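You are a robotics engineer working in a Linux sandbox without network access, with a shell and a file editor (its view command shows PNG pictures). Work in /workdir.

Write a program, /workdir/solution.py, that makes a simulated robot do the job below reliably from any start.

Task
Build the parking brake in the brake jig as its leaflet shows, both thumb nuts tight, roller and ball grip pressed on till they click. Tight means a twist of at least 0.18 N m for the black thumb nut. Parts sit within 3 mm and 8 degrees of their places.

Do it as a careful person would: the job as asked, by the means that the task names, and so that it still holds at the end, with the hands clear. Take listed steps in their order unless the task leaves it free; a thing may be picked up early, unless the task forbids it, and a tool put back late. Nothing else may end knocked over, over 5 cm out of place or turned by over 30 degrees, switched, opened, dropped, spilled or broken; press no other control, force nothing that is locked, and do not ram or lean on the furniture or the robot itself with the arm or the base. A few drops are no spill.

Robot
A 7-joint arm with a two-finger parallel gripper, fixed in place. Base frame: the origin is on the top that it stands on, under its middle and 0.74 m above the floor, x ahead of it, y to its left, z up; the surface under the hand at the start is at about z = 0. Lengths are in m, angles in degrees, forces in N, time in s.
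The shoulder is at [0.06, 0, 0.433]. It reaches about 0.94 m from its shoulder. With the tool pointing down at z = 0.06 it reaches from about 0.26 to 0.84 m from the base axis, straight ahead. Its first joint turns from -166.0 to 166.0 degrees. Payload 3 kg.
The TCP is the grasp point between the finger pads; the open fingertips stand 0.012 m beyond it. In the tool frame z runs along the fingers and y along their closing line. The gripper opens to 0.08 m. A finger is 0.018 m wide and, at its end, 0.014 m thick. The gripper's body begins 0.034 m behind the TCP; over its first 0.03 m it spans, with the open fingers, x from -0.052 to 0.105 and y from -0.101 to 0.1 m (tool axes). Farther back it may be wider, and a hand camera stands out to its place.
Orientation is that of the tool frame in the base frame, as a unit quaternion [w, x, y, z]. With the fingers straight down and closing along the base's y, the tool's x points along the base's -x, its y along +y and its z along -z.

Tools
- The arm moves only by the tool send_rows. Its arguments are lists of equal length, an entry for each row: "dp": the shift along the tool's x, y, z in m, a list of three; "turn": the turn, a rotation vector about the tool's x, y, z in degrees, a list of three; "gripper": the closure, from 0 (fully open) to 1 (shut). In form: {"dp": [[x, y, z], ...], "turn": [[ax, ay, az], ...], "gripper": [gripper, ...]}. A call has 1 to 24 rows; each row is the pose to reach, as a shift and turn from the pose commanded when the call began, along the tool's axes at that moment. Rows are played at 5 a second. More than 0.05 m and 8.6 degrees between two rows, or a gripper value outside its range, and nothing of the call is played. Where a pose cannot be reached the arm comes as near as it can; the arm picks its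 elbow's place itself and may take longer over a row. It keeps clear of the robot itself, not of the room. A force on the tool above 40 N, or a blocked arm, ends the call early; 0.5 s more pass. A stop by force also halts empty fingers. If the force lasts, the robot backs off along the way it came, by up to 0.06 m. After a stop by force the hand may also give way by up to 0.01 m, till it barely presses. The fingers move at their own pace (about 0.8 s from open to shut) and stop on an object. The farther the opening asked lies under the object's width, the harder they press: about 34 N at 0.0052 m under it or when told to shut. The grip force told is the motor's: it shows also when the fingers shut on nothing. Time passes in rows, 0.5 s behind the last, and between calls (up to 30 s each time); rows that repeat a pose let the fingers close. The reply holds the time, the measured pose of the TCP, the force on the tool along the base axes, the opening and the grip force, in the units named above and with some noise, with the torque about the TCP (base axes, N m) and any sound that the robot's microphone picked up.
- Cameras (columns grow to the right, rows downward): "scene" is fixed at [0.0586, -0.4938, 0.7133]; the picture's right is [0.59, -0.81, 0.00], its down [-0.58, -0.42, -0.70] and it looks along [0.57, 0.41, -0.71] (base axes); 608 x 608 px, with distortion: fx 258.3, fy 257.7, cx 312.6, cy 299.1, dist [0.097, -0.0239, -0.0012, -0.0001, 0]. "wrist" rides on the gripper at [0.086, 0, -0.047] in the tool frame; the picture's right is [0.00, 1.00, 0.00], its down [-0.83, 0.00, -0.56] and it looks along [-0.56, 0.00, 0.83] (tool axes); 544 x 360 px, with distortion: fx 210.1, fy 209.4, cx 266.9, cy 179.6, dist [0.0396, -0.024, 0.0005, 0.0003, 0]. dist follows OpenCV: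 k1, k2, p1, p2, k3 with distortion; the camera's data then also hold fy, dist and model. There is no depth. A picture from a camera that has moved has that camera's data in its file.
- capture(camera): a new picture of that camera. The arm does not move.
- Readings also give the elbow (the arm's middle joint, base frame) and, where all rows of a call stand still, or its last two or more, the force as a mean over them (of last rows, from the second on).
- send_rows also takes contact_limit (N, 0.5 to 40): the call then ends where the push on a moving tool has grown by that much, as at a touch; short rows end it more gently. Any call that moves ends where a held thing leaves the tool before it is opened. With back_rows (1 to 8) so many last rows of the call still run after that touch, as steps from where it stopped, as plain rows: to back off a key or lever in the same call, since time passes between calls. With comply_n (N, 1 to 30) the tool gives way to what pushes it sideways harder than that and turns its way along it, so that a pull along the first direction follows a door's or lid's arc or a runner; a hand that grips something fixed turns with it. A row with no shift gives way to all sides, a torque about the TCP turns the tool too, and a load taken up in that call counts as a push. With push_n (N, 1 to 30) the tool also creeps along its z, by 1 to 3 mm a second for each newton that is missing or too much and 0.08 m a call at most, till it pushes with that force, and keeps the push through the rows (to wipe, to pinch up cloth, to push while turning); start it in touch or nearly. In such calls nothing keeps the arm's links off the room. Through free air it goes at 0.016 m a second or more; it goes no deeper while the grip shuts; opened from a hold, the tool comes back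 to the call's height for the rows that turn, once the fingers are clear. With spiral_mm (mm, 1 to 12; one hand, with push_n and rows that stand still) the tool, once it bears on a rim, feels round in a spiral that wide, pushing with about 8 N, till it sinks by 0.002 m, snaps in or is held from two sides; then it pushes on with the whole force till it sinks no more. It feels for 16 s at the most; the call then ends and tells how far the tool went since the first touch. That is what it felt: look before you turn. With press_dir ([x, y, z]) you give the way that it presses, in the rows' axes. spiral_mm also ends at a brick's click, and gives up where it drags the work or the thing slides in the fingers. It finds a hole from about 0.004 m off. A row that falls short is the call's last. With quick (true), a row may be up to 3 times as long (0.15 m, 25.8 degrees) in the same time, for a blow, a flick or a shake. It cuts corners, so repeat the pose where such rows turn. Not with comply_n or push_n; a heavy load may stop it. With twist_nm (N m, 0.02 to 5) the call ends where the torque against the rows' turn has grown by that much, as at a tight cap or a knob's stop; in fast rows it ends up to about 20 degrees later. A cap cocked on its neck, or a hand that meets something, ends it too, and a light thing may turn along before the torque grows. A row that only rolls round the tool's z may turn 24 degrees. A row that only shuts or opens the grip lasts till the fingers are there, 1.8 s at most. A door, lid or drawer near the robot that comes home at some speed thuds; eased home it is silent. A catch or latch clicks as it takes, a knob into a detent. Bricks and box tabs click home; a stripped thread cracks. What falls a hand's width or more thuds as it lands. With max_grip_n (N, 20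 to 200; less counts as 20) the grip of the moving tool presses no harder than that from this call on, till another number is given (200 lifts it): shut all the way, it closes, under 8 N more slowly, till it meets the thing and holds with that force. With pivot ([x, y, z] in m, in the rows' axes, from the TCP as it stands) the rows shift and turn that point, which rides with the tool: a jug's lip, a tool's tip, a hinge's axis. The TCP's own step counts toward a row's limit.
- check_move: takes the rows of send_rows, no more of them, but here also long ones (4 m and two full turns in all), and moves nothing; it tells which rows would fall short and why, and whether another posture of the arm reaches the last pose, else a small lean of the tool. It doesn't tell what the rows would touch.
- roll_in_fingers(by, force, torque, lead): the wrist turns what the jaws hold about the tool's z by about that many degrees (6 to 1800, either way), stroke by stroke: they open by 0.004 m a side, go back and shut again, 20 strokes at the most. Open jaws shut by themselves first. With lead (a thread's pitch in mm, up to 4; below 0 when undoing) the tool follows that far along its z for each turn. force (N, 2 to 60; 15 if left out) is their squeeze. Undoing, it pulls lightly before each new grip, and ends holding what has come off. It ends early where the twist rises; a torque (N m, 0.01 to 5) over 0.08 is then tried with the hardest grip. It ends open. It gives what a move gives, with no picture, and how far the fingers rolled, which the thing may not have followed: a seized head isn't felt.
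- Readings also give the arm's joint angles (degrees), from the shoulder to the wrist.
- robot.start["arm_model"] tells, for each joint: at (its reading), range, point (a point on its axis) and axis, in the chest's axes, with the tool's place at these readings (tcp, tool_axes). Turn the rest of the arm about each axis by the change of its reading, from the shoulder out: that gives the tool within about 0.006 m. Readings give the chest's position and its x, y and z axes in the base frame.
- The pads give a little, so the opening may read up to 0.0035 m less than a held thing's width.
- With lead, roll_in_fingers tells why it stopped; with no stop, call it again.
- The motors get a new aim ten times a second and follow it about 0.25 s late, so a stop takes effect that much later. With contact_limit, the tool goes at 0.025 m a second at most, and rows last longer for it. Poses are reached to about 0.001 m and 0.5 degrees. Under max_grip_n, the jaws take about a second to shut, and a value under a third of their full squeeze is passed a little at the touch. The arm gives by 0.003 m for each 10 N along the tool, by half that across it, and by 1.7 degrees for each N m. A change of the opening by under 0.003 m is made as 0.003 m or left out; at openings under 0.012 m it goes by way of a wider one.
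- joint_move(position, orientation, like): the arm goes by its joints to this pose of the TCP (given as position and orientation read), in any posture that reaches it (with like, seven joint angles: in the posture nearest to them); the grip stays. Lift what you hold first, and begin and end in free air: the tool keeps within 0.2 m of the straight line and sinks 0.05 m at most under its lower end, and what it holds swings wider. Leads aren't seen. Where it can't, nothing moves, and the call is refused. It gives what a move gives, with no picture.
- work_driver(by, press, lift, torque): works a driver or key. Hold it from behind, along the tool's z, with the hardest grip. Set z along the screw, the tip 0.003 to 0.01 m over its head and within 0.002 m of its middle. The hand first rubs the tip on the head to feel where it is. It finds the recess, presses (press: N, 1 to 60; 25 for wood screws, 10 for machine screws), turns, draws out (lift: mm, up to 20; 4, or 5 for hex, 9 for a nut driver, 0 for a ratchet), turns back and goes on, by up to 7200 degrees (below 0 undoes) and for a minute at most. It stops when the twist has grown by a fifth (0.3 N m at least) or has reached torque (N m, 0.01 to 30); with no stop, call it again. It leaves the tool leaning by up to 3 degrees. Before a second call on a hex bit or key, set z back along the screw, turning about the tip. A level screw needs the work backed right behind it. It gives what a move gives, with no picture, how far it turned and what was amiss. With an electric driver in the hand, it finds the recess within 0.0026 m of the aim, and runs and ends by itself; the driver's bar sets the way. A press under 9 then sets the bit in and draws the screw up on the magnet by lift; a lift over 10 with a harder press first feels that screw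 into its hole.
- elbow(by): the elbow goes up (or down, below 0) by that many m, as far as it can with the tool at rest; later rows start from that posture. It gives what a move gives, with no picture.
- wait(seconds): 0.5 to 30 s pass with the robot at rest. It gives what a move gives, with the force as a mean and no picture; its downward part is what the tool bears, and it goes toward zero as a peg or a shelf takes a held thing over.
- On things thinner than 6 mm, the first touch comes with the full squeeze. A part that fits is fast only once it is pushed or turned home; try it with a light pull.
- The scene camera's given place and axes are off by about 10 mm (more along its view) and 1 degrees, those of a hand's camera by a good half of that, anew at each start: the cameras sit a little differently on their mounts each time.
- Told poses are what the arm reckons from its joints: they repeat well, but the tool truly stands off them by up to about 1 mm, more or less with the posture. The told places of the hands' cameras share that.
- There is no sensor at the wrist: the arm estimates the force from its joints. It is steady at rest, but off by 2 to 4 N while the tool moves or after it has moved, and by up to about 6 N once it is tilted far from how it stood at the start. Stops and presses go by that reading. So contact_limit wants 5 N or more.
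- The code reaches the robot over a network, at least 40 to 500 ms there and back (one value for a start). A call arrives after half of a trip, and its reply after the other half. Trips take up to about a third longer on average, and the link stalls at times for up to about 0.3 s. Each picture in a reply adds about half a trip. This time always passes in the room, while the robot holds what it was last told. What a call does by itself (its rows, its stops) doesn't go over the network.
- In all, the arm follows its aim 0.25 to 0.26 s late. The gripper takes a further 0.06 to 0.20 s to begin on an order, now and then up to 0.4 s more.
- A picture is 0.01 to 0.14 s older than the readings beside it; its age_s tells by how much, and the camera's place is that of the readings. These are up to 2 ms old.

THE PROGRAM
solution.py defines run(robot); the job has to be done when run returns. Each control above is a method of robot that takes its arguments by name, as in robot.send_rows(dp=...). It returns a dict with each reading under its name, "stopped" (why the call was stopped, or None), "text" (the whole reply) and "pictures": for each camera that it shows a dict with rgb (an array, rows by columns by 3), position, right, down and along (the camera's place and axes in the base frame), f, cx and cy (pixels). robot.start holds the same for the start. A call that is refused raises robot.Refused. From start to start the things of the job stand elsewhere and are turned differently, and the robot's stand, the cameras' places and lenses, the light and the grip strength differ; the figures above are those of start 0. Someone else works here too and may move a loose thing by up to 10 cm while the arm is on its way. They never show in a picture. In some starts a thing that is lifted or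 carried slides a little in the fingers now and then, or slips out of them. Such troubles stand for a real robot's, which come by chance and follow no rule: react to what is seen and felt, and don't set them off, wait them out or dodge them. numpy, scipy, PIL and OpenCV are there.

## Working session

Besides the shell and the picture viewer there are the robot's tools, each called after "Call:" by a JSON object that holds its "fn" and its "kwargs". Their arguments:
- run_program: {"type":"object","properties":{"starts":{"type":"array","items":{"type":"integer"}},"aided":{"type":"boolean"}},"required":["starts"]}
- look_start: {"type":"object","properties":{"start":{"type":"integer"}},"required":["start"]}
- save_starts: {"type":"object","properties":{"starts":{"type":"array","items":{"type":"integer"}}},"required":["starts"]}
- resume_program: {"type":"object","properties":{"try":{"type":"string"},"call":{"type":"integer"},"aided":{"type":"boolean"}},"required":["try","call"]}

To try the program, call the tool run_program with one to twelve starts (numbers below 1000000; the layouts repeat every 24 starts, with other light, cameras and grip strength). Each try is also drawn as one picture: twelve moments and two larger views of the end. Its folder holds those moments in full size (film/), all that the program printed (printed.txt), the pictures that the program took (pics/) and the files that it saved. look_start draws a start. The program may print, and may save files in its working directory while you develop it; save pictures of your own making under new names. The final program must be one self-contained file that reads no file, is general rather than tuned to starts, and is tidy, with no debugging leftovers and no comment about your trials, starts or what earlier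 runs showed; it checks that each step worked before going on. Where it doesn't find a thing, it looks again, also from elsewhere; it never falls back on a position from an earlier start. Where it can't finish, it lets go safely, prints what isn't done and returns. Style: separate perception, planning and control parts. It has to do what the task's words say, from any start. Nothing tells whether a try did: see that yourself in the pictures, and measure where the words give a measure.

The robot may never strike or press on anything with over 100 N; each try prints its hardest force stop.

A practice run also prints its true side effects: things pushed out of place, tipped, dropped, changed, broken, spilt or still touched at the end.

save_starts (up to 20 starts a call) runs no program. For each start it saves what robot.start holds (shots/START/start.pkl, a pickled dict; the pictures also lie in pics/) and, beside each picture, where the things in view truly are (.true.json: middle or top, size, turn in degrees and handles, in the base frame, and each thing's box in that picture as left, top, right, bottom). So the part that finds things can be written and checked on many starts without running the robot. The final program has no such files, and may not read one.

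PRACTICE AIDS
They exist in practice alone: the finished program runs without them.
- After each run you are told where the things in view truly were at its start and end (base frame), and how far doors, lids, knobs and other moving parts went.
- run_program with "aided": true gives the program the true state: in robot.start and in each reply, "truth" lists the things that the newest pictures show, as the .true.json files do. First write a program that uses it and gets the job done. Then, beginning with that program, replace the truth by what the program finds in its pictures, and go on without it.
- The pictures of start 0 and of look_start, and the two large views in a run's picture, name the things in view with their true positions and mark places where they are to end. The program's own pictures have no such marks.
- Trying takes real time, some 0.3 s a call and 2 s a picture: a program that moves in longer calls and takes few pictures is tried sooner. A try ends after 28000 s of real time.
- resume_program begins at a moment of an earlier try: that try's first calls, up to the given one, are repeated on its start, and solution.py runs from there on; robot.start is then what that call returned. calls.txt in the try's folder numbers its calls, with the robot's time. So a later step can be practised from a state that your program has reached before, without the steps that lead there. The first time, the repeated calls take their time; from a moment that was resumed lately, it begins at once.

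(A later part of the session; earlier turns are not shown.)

View /workdir/dev/v/a.jpg

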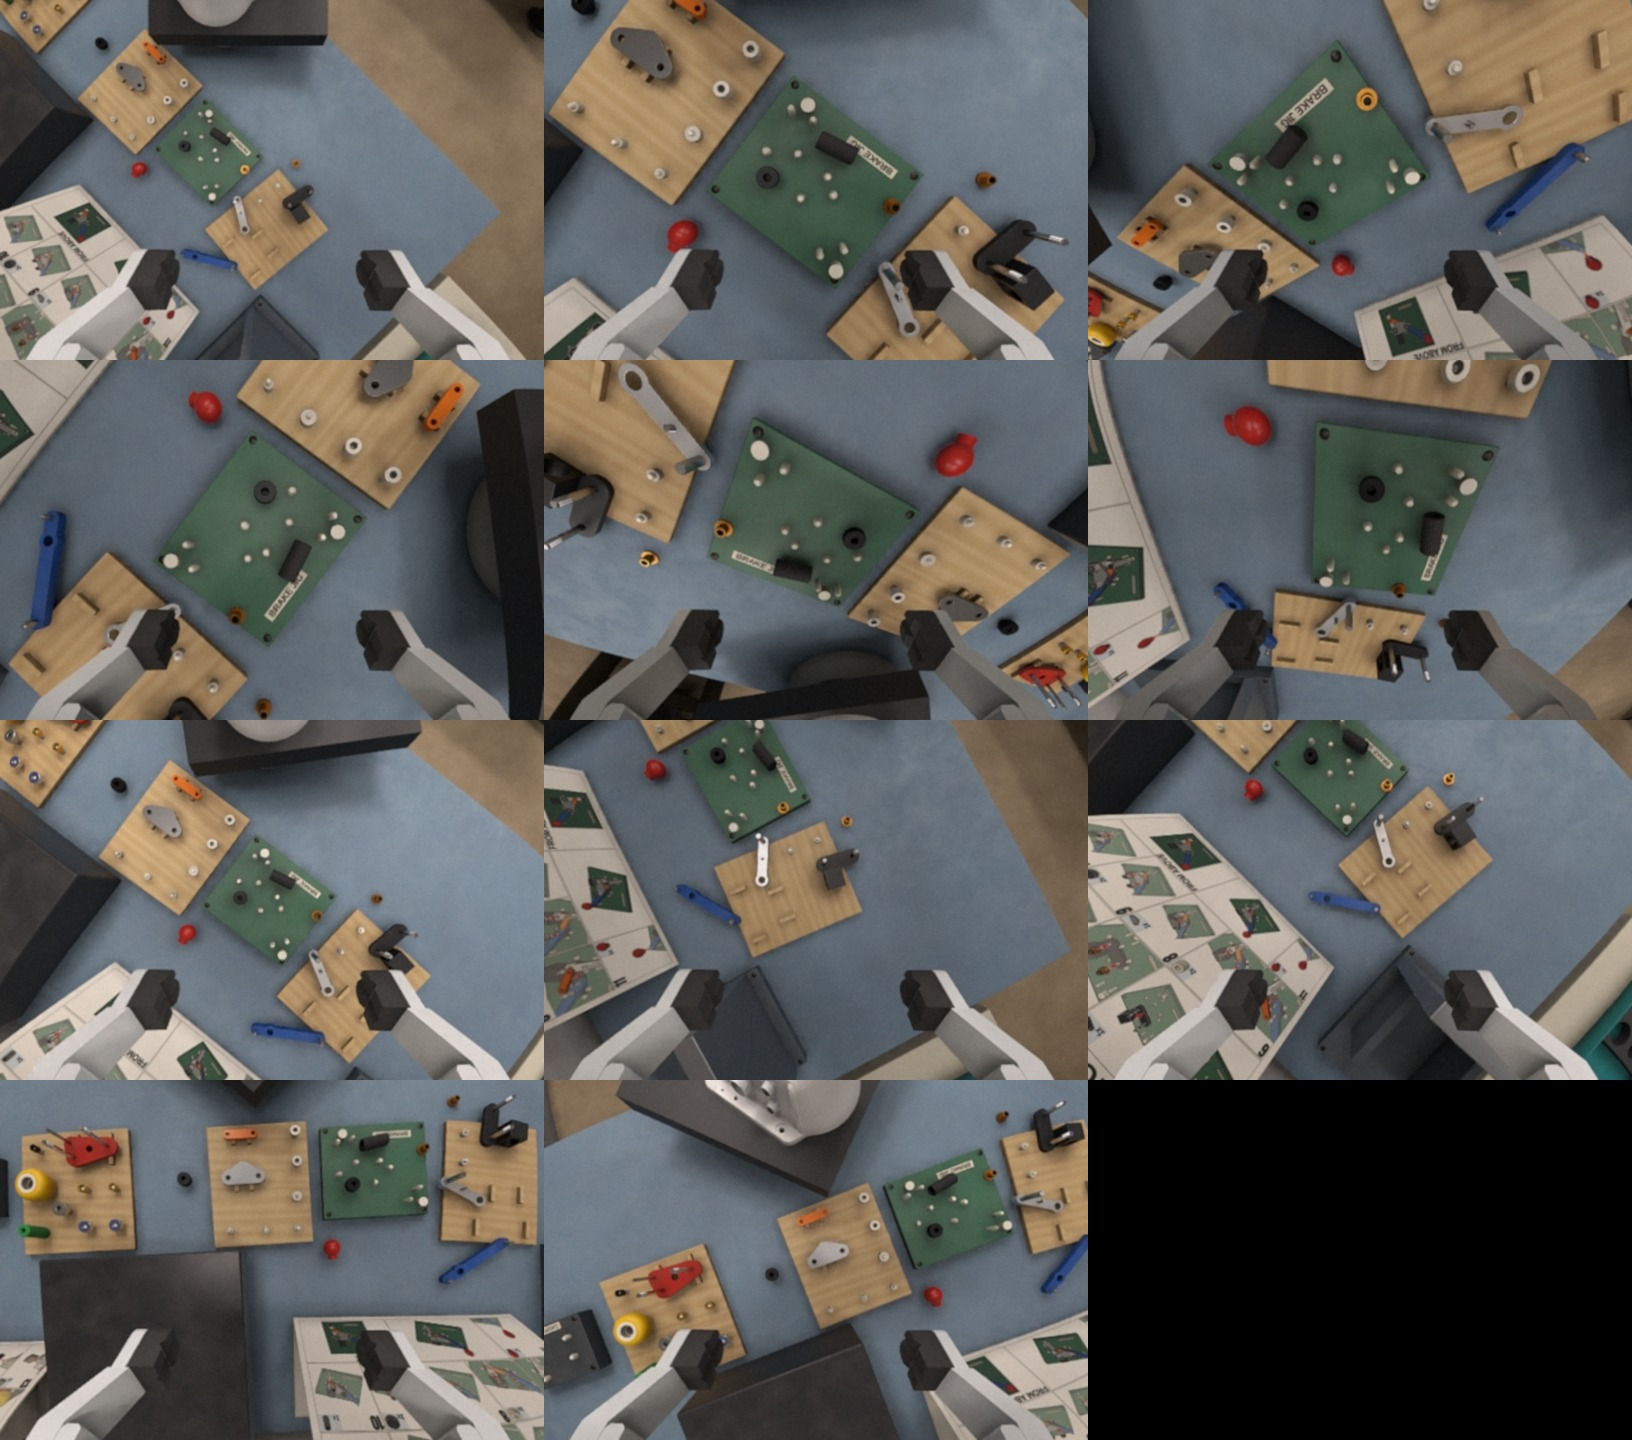

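View /workdir/dev/v/leaf1.jpg

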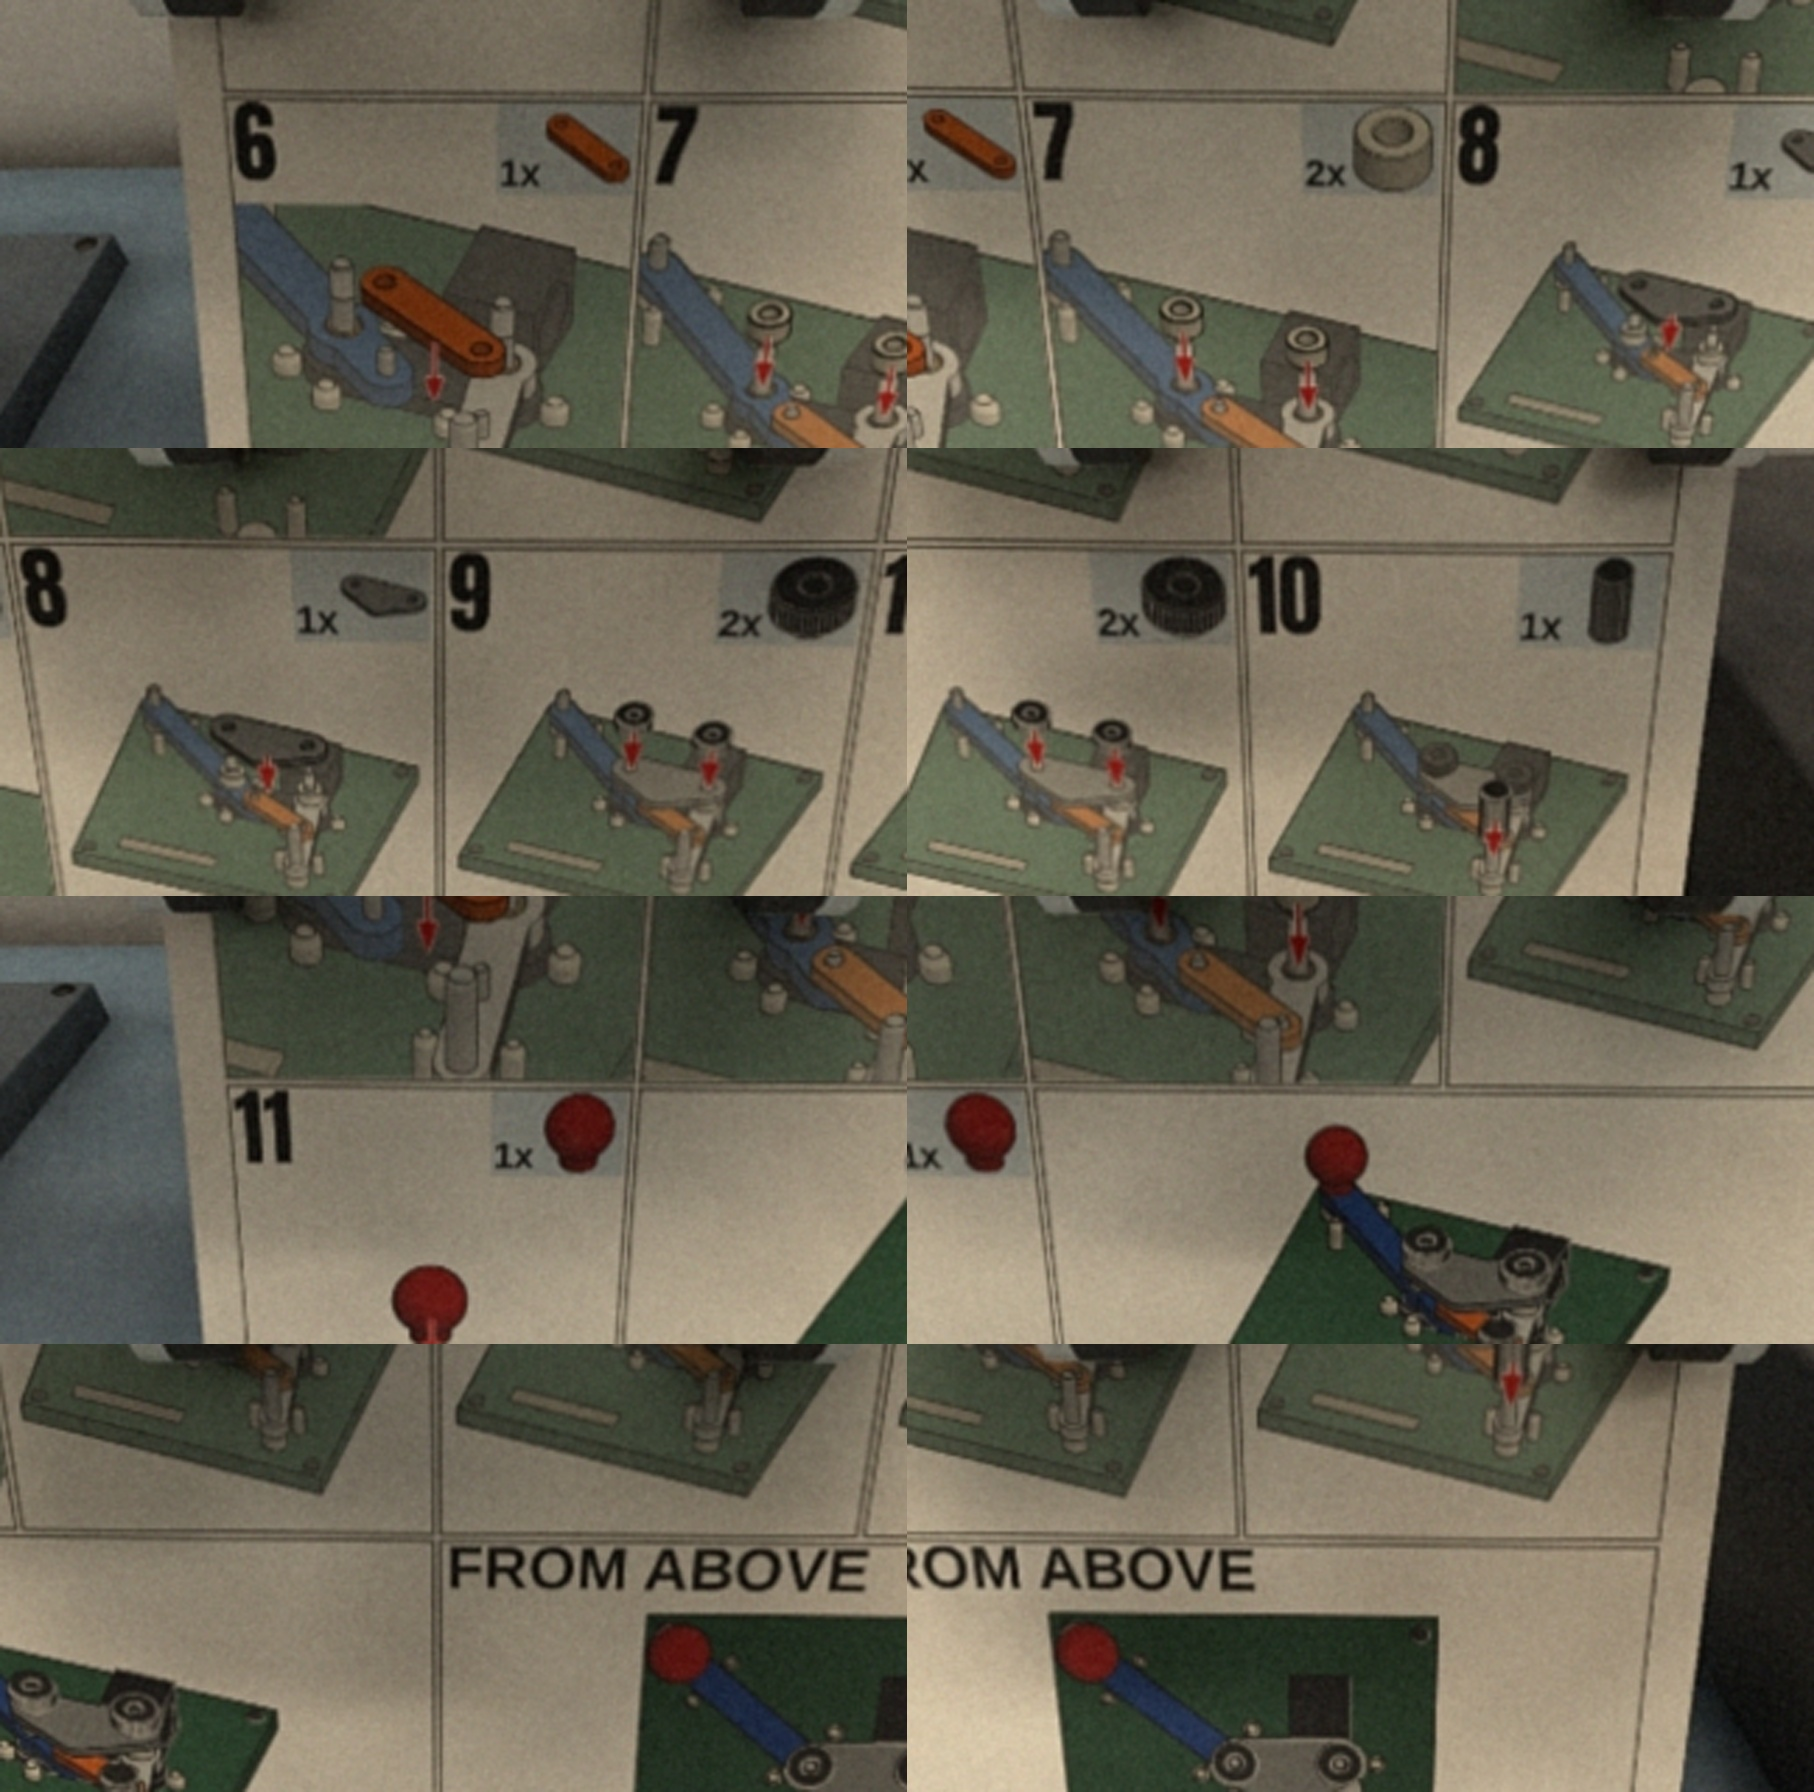

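Call:
{"fn": "run_program", "kwargs": {"starts": [36,37,38,39,40,41,42,43,44,45,46,47], "aided": true}}

```text
start 36: the program ran to its end; ended at 31 s after 22 calls; force stops 0; side effects: none; picture: runs/010_start36/film.png
truly, at the start (base frame, m): studded brake mount middle [0.243, 0.443, 0.025], turned 3.0 degrees; flanged bronze bush middle [0.309, 0.325, 0.007], turned -176.0 degrees; white nylon collar middle [0.558, 0.202, 0.024], turned -4.0 degrees; flanged bronze bush middle [0.318, 0.444, 0.007], turned 19.0 degrees; white nylon collar middle [0.562, 0.256, 0.024], turned -4.0 degrees; long blue brake lever middle [0.05, 0.312, 0.021], turned -51.0 degrees; silver shoe arm middle [0.44, 0.229, 0.037], turned -90.0 degrees; orange toggle link middle [0.658, 0.193, 0.022], turned -4.0 degrees; grey brake cover middle [0.662, 0.263, 0.021], turned -4.0 degrees; black thumb nut middle [0.768, 0.221, 0.008], turned 71.0 degrees; black thumb nut middle [0.347, 0.401, 0.008], turned 70.0 degrees; red ball grip middle [0.581, 0.477, 0.015], turned -157.0 degrees; fluted shoe roller middle [0.41, 0.122, 0.011], turned 17.0 degrees
truly, at the end (base frame, m): studded brake mount middle [0.243, 0.443, 0.025], turned 3.0 degrees; flanged bronze bush middle [0.309, 0.325, 0.007], turned -176.0 degrees; white nylon collar middle [0.558, 0.202, 0.024], turned -4.0 degrees; flanged bronze bush middle [0.318, 0.444, 0.007], turned 19.0 degrees; white nylon collar middle [0.562, 0.256, 0.024], turned -4.0 degrees; long blue brake lever middle [0.05, 0.312, 0.021], turned -51.0 degrees; silver shoe arm middle [0.44, 0.229, 0.037], turned -90.0 degrees; orange toggle link middle [0.658, 0.193, 0.022], turned -4.0 degrees; grey brake cover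 middle [0.662, 0.263, 0.021], turned -4.0 degrees; black thumb nut middle [0.768, 0.221, 0.008], turned 71.0 degrees; black thumb nut middle [0.347, 0.401, 0.008], turned 70.0 degrees; red ball grip middle [0.581, 0.477, 0.015], turned -157.0 degrees; fluted shoe roller middle [0.41, 0.122, 0.011], turned 17.0 degrees; second brake kitting board middle [0.634, 0.285, 0.012], turned -4.0 degrees; gold axle spacer middle [0.905, 0.295, 0.022], turned 0.0 degrees; blue-sealed bearing middle [0.905, 0.365, 0.022], turned 0.0 degrees

start 37: the program ran to its end; ended at 30 s after 22 calls; force stops 0; side effects: none; picture: runs/010_start37/film.png
truly, at the start (base frame, m): studded brake mount middle [0.27, -0.012, 0.035], turned 55.0 degrees; flanged bronze bush middle [0.196, 0.086, 0.007], turned 41.0 degrees; white nylon collar middle [0.53, -0.403, 0.024], turned -10.0 degrees; flanged bronze bush middle [0.525, -0.06, 0.021], turned -106.0 degrees; white nylon collar middle [0.539, -0.349, 0.024], turned -10.0 degrees; long blue brake lever middle [0.527, 0.131, 0.018], turned -150.0 degrees; silver shoe arm middle [0.387, -0.186, 0.023], turned -103.0 degrees; orange toggle link middle [0.628, -0.422, 0.022], turned -10.0 degrees; grey brake cover middle [0.64, -0.353, 0.021], turned -10.0 degrees; black thumb nut middle [0.443, -0.017, 0.022], turned -79.0 degrees; black thumb nut middle [0.685, -0.066, 0.008], turned -153.0 degrees; red ball grip middle [0.509, -0.1, 0.031], turned -146.0 degrees; fluted shoe roller middle [0.612, -0.009, 0.011], turned -114.0 degrees; brake leaflet middle [0.776, 0.158, 0.133], turned -42.0 degrees; first brake kitting board middle [0.346, 0.071, 0.012], turned -45.0 degrees
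truly, at the end (base frame, m): studded brake mount middle [0.27, -0.012, 0.035], turned 55.0 degrees; flanged bronze bush middle [0.196, 0.086, 0.007], turned 41.0 degrees; white nylon collar middle [0.53, -0.403, 0.024], turned -10.0 degrees; flanged bronze bush middle [0.525, -0.06, 0.021], turned -106.0 degrees; white nylon collar middle [0.539, -0.349, 0.024], turned -10.0 degrees; long blue brake lever middle [0.527, 0.131, 0.018], turned -150.0 degrees; silver shoe arm middle [0.387, -0.186, 0.023], turned -103.0 degrees; orange toggle link middle [0.628, -0.422, 0.022], turned -10.0 degrees; grey brake cover middle [0.64, -0.353, 0.021], turned -10.0 degrees; black thumb nut middle [0.443, -0.017, 0.022], turned -79.0 degrees; black thumb nut middle [0.685, -0.066, 0.008], turned -153.0 degrees; red ball grip middle [0.509, -0.1, 0.031], turned -146.0 degrees; fluted shoe roller middle [0.612, -0.009, 0.011], turned -114.0 degrees; second brake kitting board middle [0.614, -0.328, 0.012], turned -10.0 degrees; gold axle spacer middle [0.849, -0.431, 0.022], turned -45.0 degrees; blue-sealed bearing middle [0.898, -0.382, 0.022], turned -45.0 degrees

start 38: the program ran to its end; ended at 28 s after 22 calls; force stops 0; side effects: none; picture: runs/010_start38/film.png
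truly, at the start (base frame, m): studded brake mount middle [0.405, 0.137, 0.025], turned 21.0 degrees; flanged bronze bush middle [0.508, 0.407, 0.007], turned -128.0 degrees; white nylon collar middle [0.546, 0.139, 0.024], turned -2.0 degrees; flanged bronze bush middle [0.031, 0.319, 0.007], turned 98.0 degrees; white nylon collar middle [0.549, 0.194, 0.024], turned -2.0 degrees; long blue brake lever middle [0.274, 0.457, 0.012], turned -176.0 degrees; silver shoe arm middle [0.235, 0.156, 0.023], turned 16.0 degrees; orange toggle link middle [0.646, 0.133, 0.022], turned -2.0 degrees; grey brake cover middle [0.649, 0.203, 0.021], turned -2.0 degrees; black thumb nut middle [0.513, 0.476, 0.008], turned 169.0 degrees; black thumb nut middle [0.396, 0.325, 0.022], turned 149.0 degrees; red ball grip middle [0.58, 0.463, 0.015], turned 79.0 degrees; fluted shoe roller middle [0.784, 0.254, 0.011], turned -13.0 degrees; second brake kitting board middle [0.62, 0.224, 0.012], turned -2.0 degrees; brake leaflet middle [0.374, 0.637, 0.133], turned 1.0 degrees; first brake kitting board middle [0.157, 0.267, 0.012], turned 17.0 degrees
truly, at the end (base frame, m): studded brake mount middle [0.405, 0.137, 0.025], turned 21.0 degrees; flanged bronze bush middle [0.508, 0.407, 0.007], turned -128.0 degrees; white nylon collar middle [0.546, 0.139, 0.024], turned -2.0 degrees; flanged bronze bush middle [0.031, 0.319, 0.007], turned 98.0 degrees; white nylon collar middle [0.549, 0.194, 0.024], turned -2.0 degrees; long blue brake lever middle [0.274, 0.457, 0.012], turned -176.0 degrees; silver shoe arm middle [0.235, 0.156, 0.023], turned 16.0 degrees; orange toggle link middle [0.646, 0.133, 0.022], turned -2.0 degrees; grey brake cover middle [0.649, 0.203,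 0.021], turned -2.0 degrees; black thumb nut middle [0.513, 0.476, 0.008], turned 169.0 degrees; black thumb nut middle [0.396, 0.325, 0.022], turned 149.0 degrees; red ball grip middle [0.58, 0.463, 0.015], turned 79.0 degrees; fluted shoe roller middle [0.784, 0.254, 0.011], turned -13.0 degrees; second brake kitting board middle [0.62, 0.224, 0.012], turned -2.0 degrees; gold axle spacer middle [0.905, 0.295, 0.022], turned 0.0 degrees; blue-sealed bearing middle [0.905, 0.365, 0.022], turned 0.0 degrees

start 39: the program ran to its end; ended at 33 s after 22 calls; force stops 0; side effects: none; picture: runs/010_start39/film.png
truly, at the start (base frame, m): studded brake mount middle [0.339, 0.436, 0.035], turned -72.0 degrees; flanged bronze bush middle [0.306, 0.341, 0.021], turned 71.0 degrees; white nylon collar middle [0.164, 0.113, 0.024], turned -89.0 degrees; flanged bronze bush middle [0.178, 0.608, 0.011], turned -10.0 degrees; white nylon collar middle [0.219, 0.114, 0.024], turned -89.0 degrees; long blue brake lever middle [0.469, 0.443, 0.012], turned -57.0 degrees; silver shoe arm middle [0.254, 0.628, 0.023], turned 11.0 degrees; orange toggle link middle [0.164, 0.013, 0.022], turned -89.0 degrees; grey brake cover middle [0.234, 0.014, 0.021], turned -89.0 degrees; black thumb nut middle [0.385, 0.175, 0.008], turned -132.0 degrees; black thumb nut middle [0.349, 0.29, 0.022], turned 84.0 degrees; red ball grip middle [0.252, 0.194, 0.029], turned -69.0 degrees; fluted shoe roller middle [0.223, 0.347, 0.025], turned -63.0 degrees
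truly, at the end (base frame, m): studded brake mount middle [0.339, 0.436, 0.035], turned -72.0 degrees; flanged bronze bush middle [0.306, 0.341, 0.021], turned 71.0 degrees; white nylon collar middle [0.164, 0.113, 0.024], turned -89.0 degrees; flanged bronze bush middle [0.178, 0.608, 0.011], turned -10.0 degrees; white nylon collar middle [0.219, 0.114, 0.024], turned -89.0 degrees; long blue brake lever middle [0.469, 0.443, 0.012], turned -57.0 degrees; silver shoe arm middle [0.254, 0.628, 0.023], turned 11.0 degrees; orange toggle link middle [0.164, 0.013, 0.022], turned -89.0 degrees; grey brake cover middle [0.234, 0.014, 0.021], turned -89.0 degrees; black thumb nut middle [0.385, 0.175, 0.008], turned -132.0 degrees; black thumb nut middle [0.349, 0.29, 0.022], turned 84.0 degrees; red ball grip middle [0.252, 0.194, 0.029], turned -69.0 degrees; fluted shoe roller middle [0.223, 0.347, 0.025], turned -63.0 degrees; second brake kitting board middle [0.253, 0.044, 0.012], turned -89.0 degrees; gold axle spacer middle [0.295, -0.205, 0.022], turned -90.0 degrees; blue-sealed bearing middle [0.365, -0.205, 0.022], turned -90.0 degrees

start 40: the program ran to its end; ended at 31 s after 22 calls; force stops 0; side effects: none; picture: runs/010_start40/film.png
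truly, at the start (base frame, m): studded brake mount middle [0.422, 0.288, 0.025], turned 3.0 degrees; flanged bronze bush middle [0.274, 0.226, 0.021], turned -141.0 degrees; white nylon collar middle [0.186, 0.023, 0.024], turned -90.0 degrees; flanged bronze bush middle [0.107, 0.428, 0.017], turned 74.0 degrees; white nylon collar middle [0.241, 0.023, 0.024], turned -90.0 degrees; long blue brake lever middle [0.149, 0.366, 0.022], turned -174.0 degrees; silver shoe arm middle [0.315, 0.426, 0.037], turned 76.0 degrees; orange toggle link middle [0.185, -0.077, 0.022], turned -90.0 degrees; grey brake cover middle [0.255, -0.077, 0.021], turned -90.0 degrees; black thumb nut middle [0.319, -0.009, 0.018], turned -46.0 degrees; black thumb nut middle [0.377, -0.086, 0.018], turned 25.0 degrees; red ball grip middle [0.33, 0.123, 0.029], turned -133.0 degrees; fluted shoe roller middle [0.355, -0.192, 0.011], turned -109.0 degrees; brake leaflet middle [0.583, 0.252, 0.133], turned -90.0 degrees; first brake kitting board middle [0.225, 0.395, 0.012], turned -77.0 degrees
truly, at the end (base frame, m): studded brake mount middle [0.422, 0.288, 0.025], turned 3.0 degrees; flanged bronze bush middle [0.274, 0.226, 0.021], turned -141.0 degrees; white nylon collar middle [0.186, 0.023, 0.024], turned -90.0 degrees; flanged bronze bush middle [0.107, 0.428, 0.017], turned 74.0 degrees; white nylon collar middle [0.241, 0.023, 0.024], turned -90.0 degrees; long blue brake lever middle [0.149, 0.366, 0.022], turned -174.0 degrees; silver shoe arm middle [0.315, 0.426, 0.037], turned 76.0 degrees; orange toggle link middle [0.185, -0.077, 0.022], turned -90.0 degrees; grey brake cover middle [0.255, -0.077, 0.021], turned -90.0 degrees; black thumb nut middle [0.319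, -0.009, 0.018], turned -46.0 degrees; black thumb nut middle [0.377, -0.086, 0.018], turned 25.0 degrees; red ball grip middle [0.33, 0.123, 0.029], turned -133.0 degrees; fluted shoe roller middle [0.355, -0.192, 0.011], turned -109.0 degrees; second brake kitting board middle [0.275, -0.047, 0.012], turned -90.0 degrees; gold axle spacer middle [0.295, -0.305, 0.022], turned -90.0 degrees; blue-sealed bearing middle [0.365, -0.305, 0.022], turned -90.0 degrees

start 41: the program ran to its end; ended at 29 s after 22 calls; force stops 0; side effects: none; picture: runs/010_start41/film.png
truly, at the start (base frame, m): studded brake mount middle [0.427, 0.298, 0.025], turned -3.0 degrees; flanged bronze bush middle [0.617, 0.222, 0.011], turned 79.0 degrees; white nylon collar middle [0.21, -0.09, 0.024], turned -134.0 degrees; flanged bronze bush middle [0.358, 0.168, 0.007], turned 115.0 degrees; white nylon collar middle [0.249, -0.128, 0.024], turned -134.0 degrees; long blue brake lever middle [0.687, 0.139, 0.021], turned 103.0 degrees; silver shoe arm middle [0.486, -0.072, 0.032], turned 147.0 degrees; orange toggle link middle [0.138, -0.16, 0.022], turned -134.0 degrees; grey brake cover middle [0.188, -0.209, 0.021], turned -134.0 degrees; black thumb nut middle [0.342, -0.013, 0.022], turned -67.0 degrees; black thumb nut middle [0.39, -0.124, 0.022], turned -3.0 degrees; red ball grip middle [0.226, -0.264, 0.025], turned 163.0 degrees; fluted shoe roller middle [0.295, 0.121, 0.011], turned -36.0 degrees; brake leaflet middle [0.685, -0.193, 0.133], turned -133.0 degrees; first brake kitting board middle [0.552, 0.139, 0.012], turned -139.0 degrees; second brake kitting board middle [0.223, -0.202, 0.012], turned -134.0 degrees
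truly, at the end (base frame, m): studded brake mount middle [0.427, 0.298, 0.025], turned -3.0 degrees; flanged bronze bush middle [0.617, 0.222, 0.011], turned 79.0 degrees; white nylon collar middle [0.21, -0.09, 0.024], turned -134.0 degrees; flanged bronze bush middle [0.358, 0.168, 0.007], turned 115.0 degrees; white nylon collar middle [0.249, -0.128, 0.024], turned -134.0 degrees; long blue brake lever middle [0.687, 0.139, 0.021], turned 103.0 degrees; silver shoe arm middle [0.486, -0.072, 0.032], turned 147.0 degrees; orange toggle link middle [0.138, -0.16, 0.022], turned -134.0 degrees; grey brake cover middle [0.188, -0.209, 0.021], turned -134.0 degrees; black thumb nut middle [0.342, -0.013, 0.022], turned -67.0 degrees; black thumb nut middle [0.39, -0.124, 0.022], turned -3.0 degrees; red ball grip middle [0.226, -0.264, 0.025], turned 163.0 degrees; fluted shoe roller middle [0.295, 0.121, 0.011], turned -36.0 degrees; second brake kitting board middle [0.223, -0.202, 0.012], turned -134.0 degrees; gold axle spacer middle [0.064, -0.354, 0.022], turned -135.0 degrees; blue-sealed bearing middle [0.113, -0.403, 0.022], turned -135.0 degrees

start 42: the program ran to its end; ended at 28 s after 22 calls; force stops 0; side effects: none; picture: runs/010_start42/film.png
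truly, at the start (base frame, m): studded brake mount middle [0.446, -0.047, 0.025], turned 79.0 degrees; flanged bronze bush middle [0.4, 0.066, 0.007], turned 120.0 degrees; white nylon collar middle [0.636, 0.154, 0.024], turned -1.0 degrees; flanged bronze bush middle [0.392, 0.182, 0.021], turned -41.0 degrees; white nylon collar middle [0.637, 0.209, 0.024], turned -1.0 degrees; long blue brake lever middle [0.471, 0.349, 0.022], turned 111.0 degrees; silver shoe arm middle [0.353, 0.436, 0.023], turned -42.0 degrees; orange toggle link middle [0.736, 0.15, 0.022], turned -1.0 degrees; grey brake cover middle [0.737, 0.22, 0.021], turned -1.0 degrees; black thumb nut middle [0.681, 0.278, 0.018], turned 71.0 degrees; black thumb nut middle [0.424, 0.24, 0.022], turned -34.0 degrees; red ball grip middle [0.587, 0.355, 0.015], turned -118.0 degrees; fluted shoe roller middle [0.747, 0.275, 0.021], turned -25.0 degrees
truly, at the end (base frame, m): studded brake mount middle [0.446, -0.047, 0.025], turned 79.0 degrees; flanged bronze bush middle [0.4, 0.066, 0.007], turned 120.0 degrees; white nylon collar middle [0.636, 0.154, 0.024], turned -1.0 degrees; flanged bronze bush middle [0.392, 0.182, 0.021], turned -41.0 degrees; white nylon collar middle [0.637, 0.209, 0.024], turned -1.0 degrees; long blue brake lever middle [0.471, 0.349, 0.022], turned 111.0 degrees; silver shoe arm middle [0.353, 0.436, 0.023], turned -42.0 degrees; orange toggle link middle [0.736, 0.15, 0.022], turned -1.0 degrees; grey brake cover middle [0.737, 0.22, 0.021], turned -1.0 degrees; black thumb nut middle [0.681, 0.278, 0.018], turned 71.0 degrees; black thumb nut middle [0.424, 0.24, 0.022], turned -34.0 degrees; red ball grip middle [0.587, 0.355, 0.015], turned -118.0 degrees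; fluted shoe roller middle [0.747, 0.275, 0.021], turned -25.0 degrees; second brake kitting board middle [0.707, 0.241, 0.012], turned -1.0 degrees; gold axle spacer middle [0.955, 0.245, 0.022], turned 0.0 degrees; blue-sealed bearing middle [0.955, 0.315, 0.022], turned 0.0 degrees

start 43: the program ran to its end; ended at 30 s after 22 calls; force stops 0; side effects: none; picture: runs/010_start43/film.png
truly, at the start (base frame, m): studded brake mount middle [0.47, 0.084, 0.025], turned -102.0 degrees; flanged bronze bush middle [0.269, 0.11, 0.007], turned -79.0 degrees; white nylon collar middle [0.61, 0.142, 0.024], turned -22.0 degrees; flanged bronze bush middle [0.338, 0.074, 0.007], turned 131.0 degrees; white nylon collar middle [0.63, 0.193, 0.024], turned -22.0 degrees; long blue brake lever middle [0.299, 0.375, 0.016], turned 174.0 degrees; silver shoe arm middle [0.3, 0.26, 0.037], turned 7.0 degrees; orange toggle link middle [0.702, 0.103, 0.022], turned -22.0 degrees; grey brake cover middle [0.728, 0.168, 0.021], turned -22.0 degrees; black thumb nut middle [0.327, 0.426, 0.008], turned 142.0 degrees; black thumb nut middle [0.433, 0.198, 0.022], turned -155.0 degrees; red ball grip middle [0.685, 0.399, 0.015], turned 175.0 degrees; fluted shoe roller middle [0.498, 0.402, 0.011], turned -92.0 degrees; first brake kitting board middle [0.245, 0.245, 0.012], turned 0.0 degrees; brake leaflet middle [0.414, 0.59, 0.133], turned 0.0 degrees
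truly, at the end (base frame, m): studded brake mount middle [0.47, 0.084, 0.025], turned -102.0 degrees; flanged bronze bush middle [0.269, 0.11, 0.007], turned -79.0 degrees; white nylon collar middle [0.61, 0.142, 0.024], turned -22.0 degrees; flanged bronze bush middle [0.338, 0.074, 0.007], turned 131.0 degrees; white nylon collar middle [0.63, 0.193, 0.024], turned -22.0 degrees; long blue brake lever middle [0.299, 0.375, 0.016], turned 174.0 degrees; silver shoe arm middle [0.3, 0.26, 0.037], turned 7.0 degrees; orange toggle link middle [0.702, 0.103, 0.022], turned -22.0 degrees; grey brake cover middle [0.728, 0.168, 0.021], turned -22.0 degrees; black thumb nut middle [0.327, 0.426, 0.008], turned 142.0 degrees; black thumb nut middle [0.433, 0.198, 0.022], turned -155.0 degrees; red ball grip middle [0.685, 0.399, 0.015], turned 175.0 degrees; fluted shoe roller middle [0.498, 0.402, 0.011], turned -92.0 degrees; second brake kitting board middle [0.708, 0.198, 0.012], turned -22.0 degrees; gold axle spacer middle [0.955, 0.245, 0.022], turned 0.0 degrees; blue-sealed bearing middle [0.955, 0.315, 0.022], turned 0.0 degrees

start 44: the program ran to its end; ended at 29 s after 22 calls; force stops 0; side effects: none; picture: runs/010_start44/film.png
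truly, at the start (base frame, m): studded brake mount middle [0.242, 0.108, 0.025], turned 45.0 degrees; flanged bronze bush middle [0.548, -0.028, 0.017], turned 33.0 degrees; white nylon collar middle [0.199, -0.093, 0.024], turned -135.0 degrees; flanged bronze bush middle [0.434, 0.247, 0.007], turned -129.0 degrees; white nylon collar middle [0.238, -0.132, 0.024], turned -135.0 degrees; long blue brake lever middle [0.581, 0.107, 0.022], turned -135.0 degrees; silver shoe arm middle [0.352, -0.07, 0.037], turned -119.0 degrees; orange toggle link middle [0.127, -0.163, 0.022], turned -135.0 degrees; grey brake cover middle [0.177, -0.212, 0.021], turned -135.0 degrees; black thumb nut middle [0.197, -0.38, 0.008], turned 131.0 degrees; black thumb nut middle [0.147, -0.304, 0.008], turned -69.0 degrees; red ball grip middle [0.432, -0.209, 0.015], turned -21.0 degrees; fluted shoe roller middle [0.386, -0.301, 0.011], turned 146.0 degrees; first brake kitting board middle [0.577, 0.071, 0.012], turned -133.0 degrees; brake leaflet middle [0.671, -0.186, 0.133], turned -140.0 degrees
truly, at the end (base frame, m): studded brake mount middle [0.242, 0.108, 0.025], turned 45.0 degrees; flanged bronze bush middle [0.548, -0.028, 0.017], turned 33.0 degrees; white nylon collar middle [0.199, -0.093, 0.024], turned -135.0 degrees; flanged bronze bush middle [0.434, 0.247, 0.007], turned -129.0 degrees; white nylon collar middle [0.238, -0.132, 0.024], turned -135.0 degrees; long blue brake lever middle [0.581, 0.107, 0.022], turned -135.0 degrees; silver shoe arm middle [0.352, -0.07, 0.037], turned -119.0 degrees; orange toggle link middle [0.127, -0.163, 0.022], turned -135.0 degrees; grey brake cover middle [0.177, -0.212, 0.021], turned -135.0 degrees; black thumb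 nut middle [0.197, -0.38, 0.008], turned 131.0 degrees; black thumb nut middle [0.147, -0.304, 0.008], turned -69.0 degrees; red ball grip middle [0.432, -0.209, 0.015], turned -21.0 degrees; fluted shoe roller middle [0.386, -0.301, 0.011], turned 146.0 degrees; second brake kitting board middle [0.212, -0.205, 0.012], turned -135.0 degrees; gold axle spacer middle [0.028, -0.389, 0.022], turned -135.0 degrees; blue-sealed bearing middle [0.078, -0.438, 0.022], turned -135.0 degrees

start 45: the program ran to its end; ended at 28 s after 22 calls; force stops 0; side effects: none; picture: runs/010_start45/film.png
truly, at the start (base frame, m): studded brake mount middle [0.328, -0.164, 0.025], turned -86.0 degrees; flanged bronze bush middle [0.533, -0.149, 0.021], turned -89.0 degrees; white nylon collar middle [0.556, -0.23, 0.024], turned -73.0 degrees; flanged bronze bush middle [0.59, 0.061, 0.007], turned -54.0 degrees; white nylon collar middle [0.607, -0.213, 0.024], turned -74.0 degrees; long blue brake lever middle [0.469, 0.108, 0.026], turned -59.0 degrees; silver shoe arm middle [0.341, 0.172, 0.033], turned -7.0 degrees; orange toggle link middle [0.583, -0.326, 0.022], turned -73.0 degrees; grey brake cover middle [0.65, -0.305, 0.021], turned -73.0 degrees; black thumb nut middle [0.612, 0.028, 0.008], turned -54.0 degrees; black thumb nut middle [0.661, 0.005, 0.008], turned 50.0 degrees; red ball grip middle [0.632, -0.218, 0.026], turned -112.0 degrees; fluted shoe roller middle [0.538, 0.141, 0.011], turned 55.0 degrees; first brake kitting board middle [0.356, 0.085, 0.012], turned -42.0 degrees; brake leaflet middle [0.751, 0.185, 0.133], turned -44.0 degrees
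truly, at the end (base frame, m): studded brake mount middle [0.328, -0.164, 0.025], turned -86.0 degrees; flanged bronze bush middle [0.533, -0.149, 0.021], turned -89.0 degrees; white nylon collar middle [0.556, -0.23, 0.024], turned -73.0 degrees; flanged bronze bush middle [0.59, 0.061, 0.007], turned -54.0 degrees; white nylon collar middle [0.607, -0.213, 0.024], turned -74.0 degrees; long blue brake lever middle [0.469, 0.108, 0.026], turned -59.0 degrees; silver shoe arm middle [0.341, 0.172, 0.033], turned -7.0 degrees; orange toggle link middle [0.583, -0.326, 0.022], turned -73.0 degrees; grey brake cover middle [0.65, -0.305, 0.021], turned -73.0 degrees; black thumb nut middle [0.612, 0.028, 0.008], turned -54.0 degrees; black thumb nut middle [0.661, 0.005, 0.008], turned 50.0 degrees; red ball grip middle [0.632, -0.218, 0.026], turned -112.0 degrees; fluted shoe roller middle [0.538, 0.141, 0.011], turned 55.0 degrees; second brake kitting board middle [0.66, -0.271, 0.012], turned -73.0 degrees; gold axle spacer middle [0.849, -0.431, 0.022], turned -45.0 degrees; blue-sealed bearing middle [0.898, -0.382, 0.022], turned -45.0 degrees

start 46: the program ran to its end; ended at 31 s after 22 calls; force stops 0; side effects: none; picture: runs/010_start46/film.png
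truly, at the start (base frame, m): studded brake mount middle [0.06, 0.33, 0.035], turned 38.0 degrees; flanged bronze bush middle [0.428, 0.284, 0.021], turned 69.0 degrees; white nylon collar middle [0.64, 0.107, 0.024], turned 17.0 degrees; flanged bronze bush middle [0.405, 0.332, 0.021], turned -21.0 degrees; white nylon collar middle [0.623, 0.159, 0.024], turned 17.0 degrees; long blue brake lever middle [0.228, 0.461, 0.012], turned 104.0 degrees; silver shoe arm middle [0.362, 0.126, 0.023], turned 137.0 degrees; orange toggle link middle [0.736, 0.134, 0.022], turned 17.0 degrees; grey brake cover middle [0.715, 0.201, 0.021], turned 17.0 degrees; black thumb nut middle [0.383, 0.251, 0.022], turned -105.0 degrees; black thumb nut middle [0.428, 0.421, 0.008], turned 167.0 degrees; red ball grip middle [0.545, 0.281, 0.016], turned 104.0 degrees; fluted shoe roller middle [0.525, 0.429, 0.011], turned -53.0 degrees; second brake kitting board middle [0.68, 0.211, 0.012], turned 17.0 degrees
truly, at the end (base frame, m): studded brake mount middle [0.06, 0.33, 0.035], turned 38.0 degrees; flanged bronze bush middle [0.428, 0.284, 0.021], turned 69.0 degrees; white nylon collar middle [0.64, 0.107, 0.024], turned 17.0 degrees; flanged bronze bush middle [0.405, 0.332, 0.021], turned -21.0 degrees; white nylon collar middle [0.623, 0.159, 0.024], turned 17.0 degrees; long blue brake lever middle [0.228, 0.461, 0.012], turned 104.0 degrees; silver shoe arm middle [0.362, 0.126, 0.023], turned 137.0 degrees; orange toggle link middle [0.736, 0.134, 0.022], turned 17.0 degrees; grey brake cover middle [0.715, 0.201, 0.021], turned 17.0 degrees; black thumb nut middle [0.383, 0.251, 0.022], turned -105.0 degrees; black thumb nut middle [0.428, 0.421, 0.008], turned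 167.0 degrees; red ball grip middle [0.545, 0.281, 0.016], turned 104.0 degrees; fluted shoe roller middle [0.525, 0.429, 0.011], turned -53.0 degrees; second brake kitting board middle [0.68, 0.211, 0.012], turned 17.0 degrees; gold axle spacer middle [0.905, 0.295, 0.022], turned 0.0 degrees; blue-sealed bearing middle [0.905, 0.365, 0.022], turned 0.0 degrees

start 47: the program ran to its end; ended at 30 s after 22 calls; force stops 0; side effects: none; picture: runs/010_start47/film.png
truly, at the start (base frame, m): studded brake mount middle [0.057, 0.306, 0.032], turned 90.0 degrees; flanged bronze bush middle [0.216, 0.225, 0.017], turned 144.0 degrees; white nylon collar middle [0.632, 0.108, 0.024], turned 15.0 degrees; flanged bronze bush middle [0.199, 0.448, 0.012], turned -121.0 degrees; white nylon collar middle [0.618, 0.161, 0.024], turned 15.0 degrees; long blue brake lever middle [0.269, 0.508, 0.012], turned 144.0 degrees; silver shoe arm middle [0.349, 0.161, 0.03], turned -42.0 degrees; orange toggle link middle [0.729, 0.131, 0.022], turned 15.0 degrees; grey brake cover middle [0.711, 0.199, 0.021], turned 15.0 degrees; black thumb nut middle [0.729, 0.257, 0.018], turned 166.0 degrees; black thumb nut middle [0.424, 0.421, 0.008], turned -169.0 degrees; red ball grip middle [0.425, 0.288, 0.029], turned 89.0 degrees; fluted shoe roller middle [0.357, 0.272, 0.025], turned -150.0 degrees; second brake kitting board middle [0.677, 0.211, 0.012], turned 15.0 degrees
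truly, at the end (base frame, m): studded brake mount middle [0.057, 0.306, 0.032], turned 90.0 degrees; flanged bronze bush middle [0.216, 0.225, 0.017], turned 144.0 degrees; white nylon collar middle [0.632, 0.108, 0.024], turned 15.0 degrees; flanged bronze bush middle [0.199, 0.448, 0.012], turned -121.0 degrees; white nylon collar middle [0.618, 0.161, 0.024], turned 15.0 degrees; long blue brake lever middle [0.269, 0.508, 0.012], turned 144.0 degrees; silver shoe arm middle [0.349, 0.161, 0.03], turned -42.0 degrees; orange toggle link middle [0.729, 0.131, 0.022], turned 15.0 degrees; grey brake cover middle [0.711, 0.199, 0.021], turned 15.0 degrees; black thumb nut middle [0.729, 0.257, 0.018], turned 166.0 degrees; black thumb nut middle [0.424, 0.421, 0.008], turned -169.0 degrees; red ball grip middle [0.425, 0.288, 0.029], turned 89.0 degrees; fluted shoe roller middle [0.357, 0.272, 0.025], turned -150.0 degrees; second brake kitting board middle [0.677, 0.211, 0.012], turned 15.0 degrees; gold axle spacer middle [0.905, 0.295, 0.022], turned 0.0 degrees; blue-sealed bearing middle [0.905, 0.365, 0.022], turned 0.0 degrees
```

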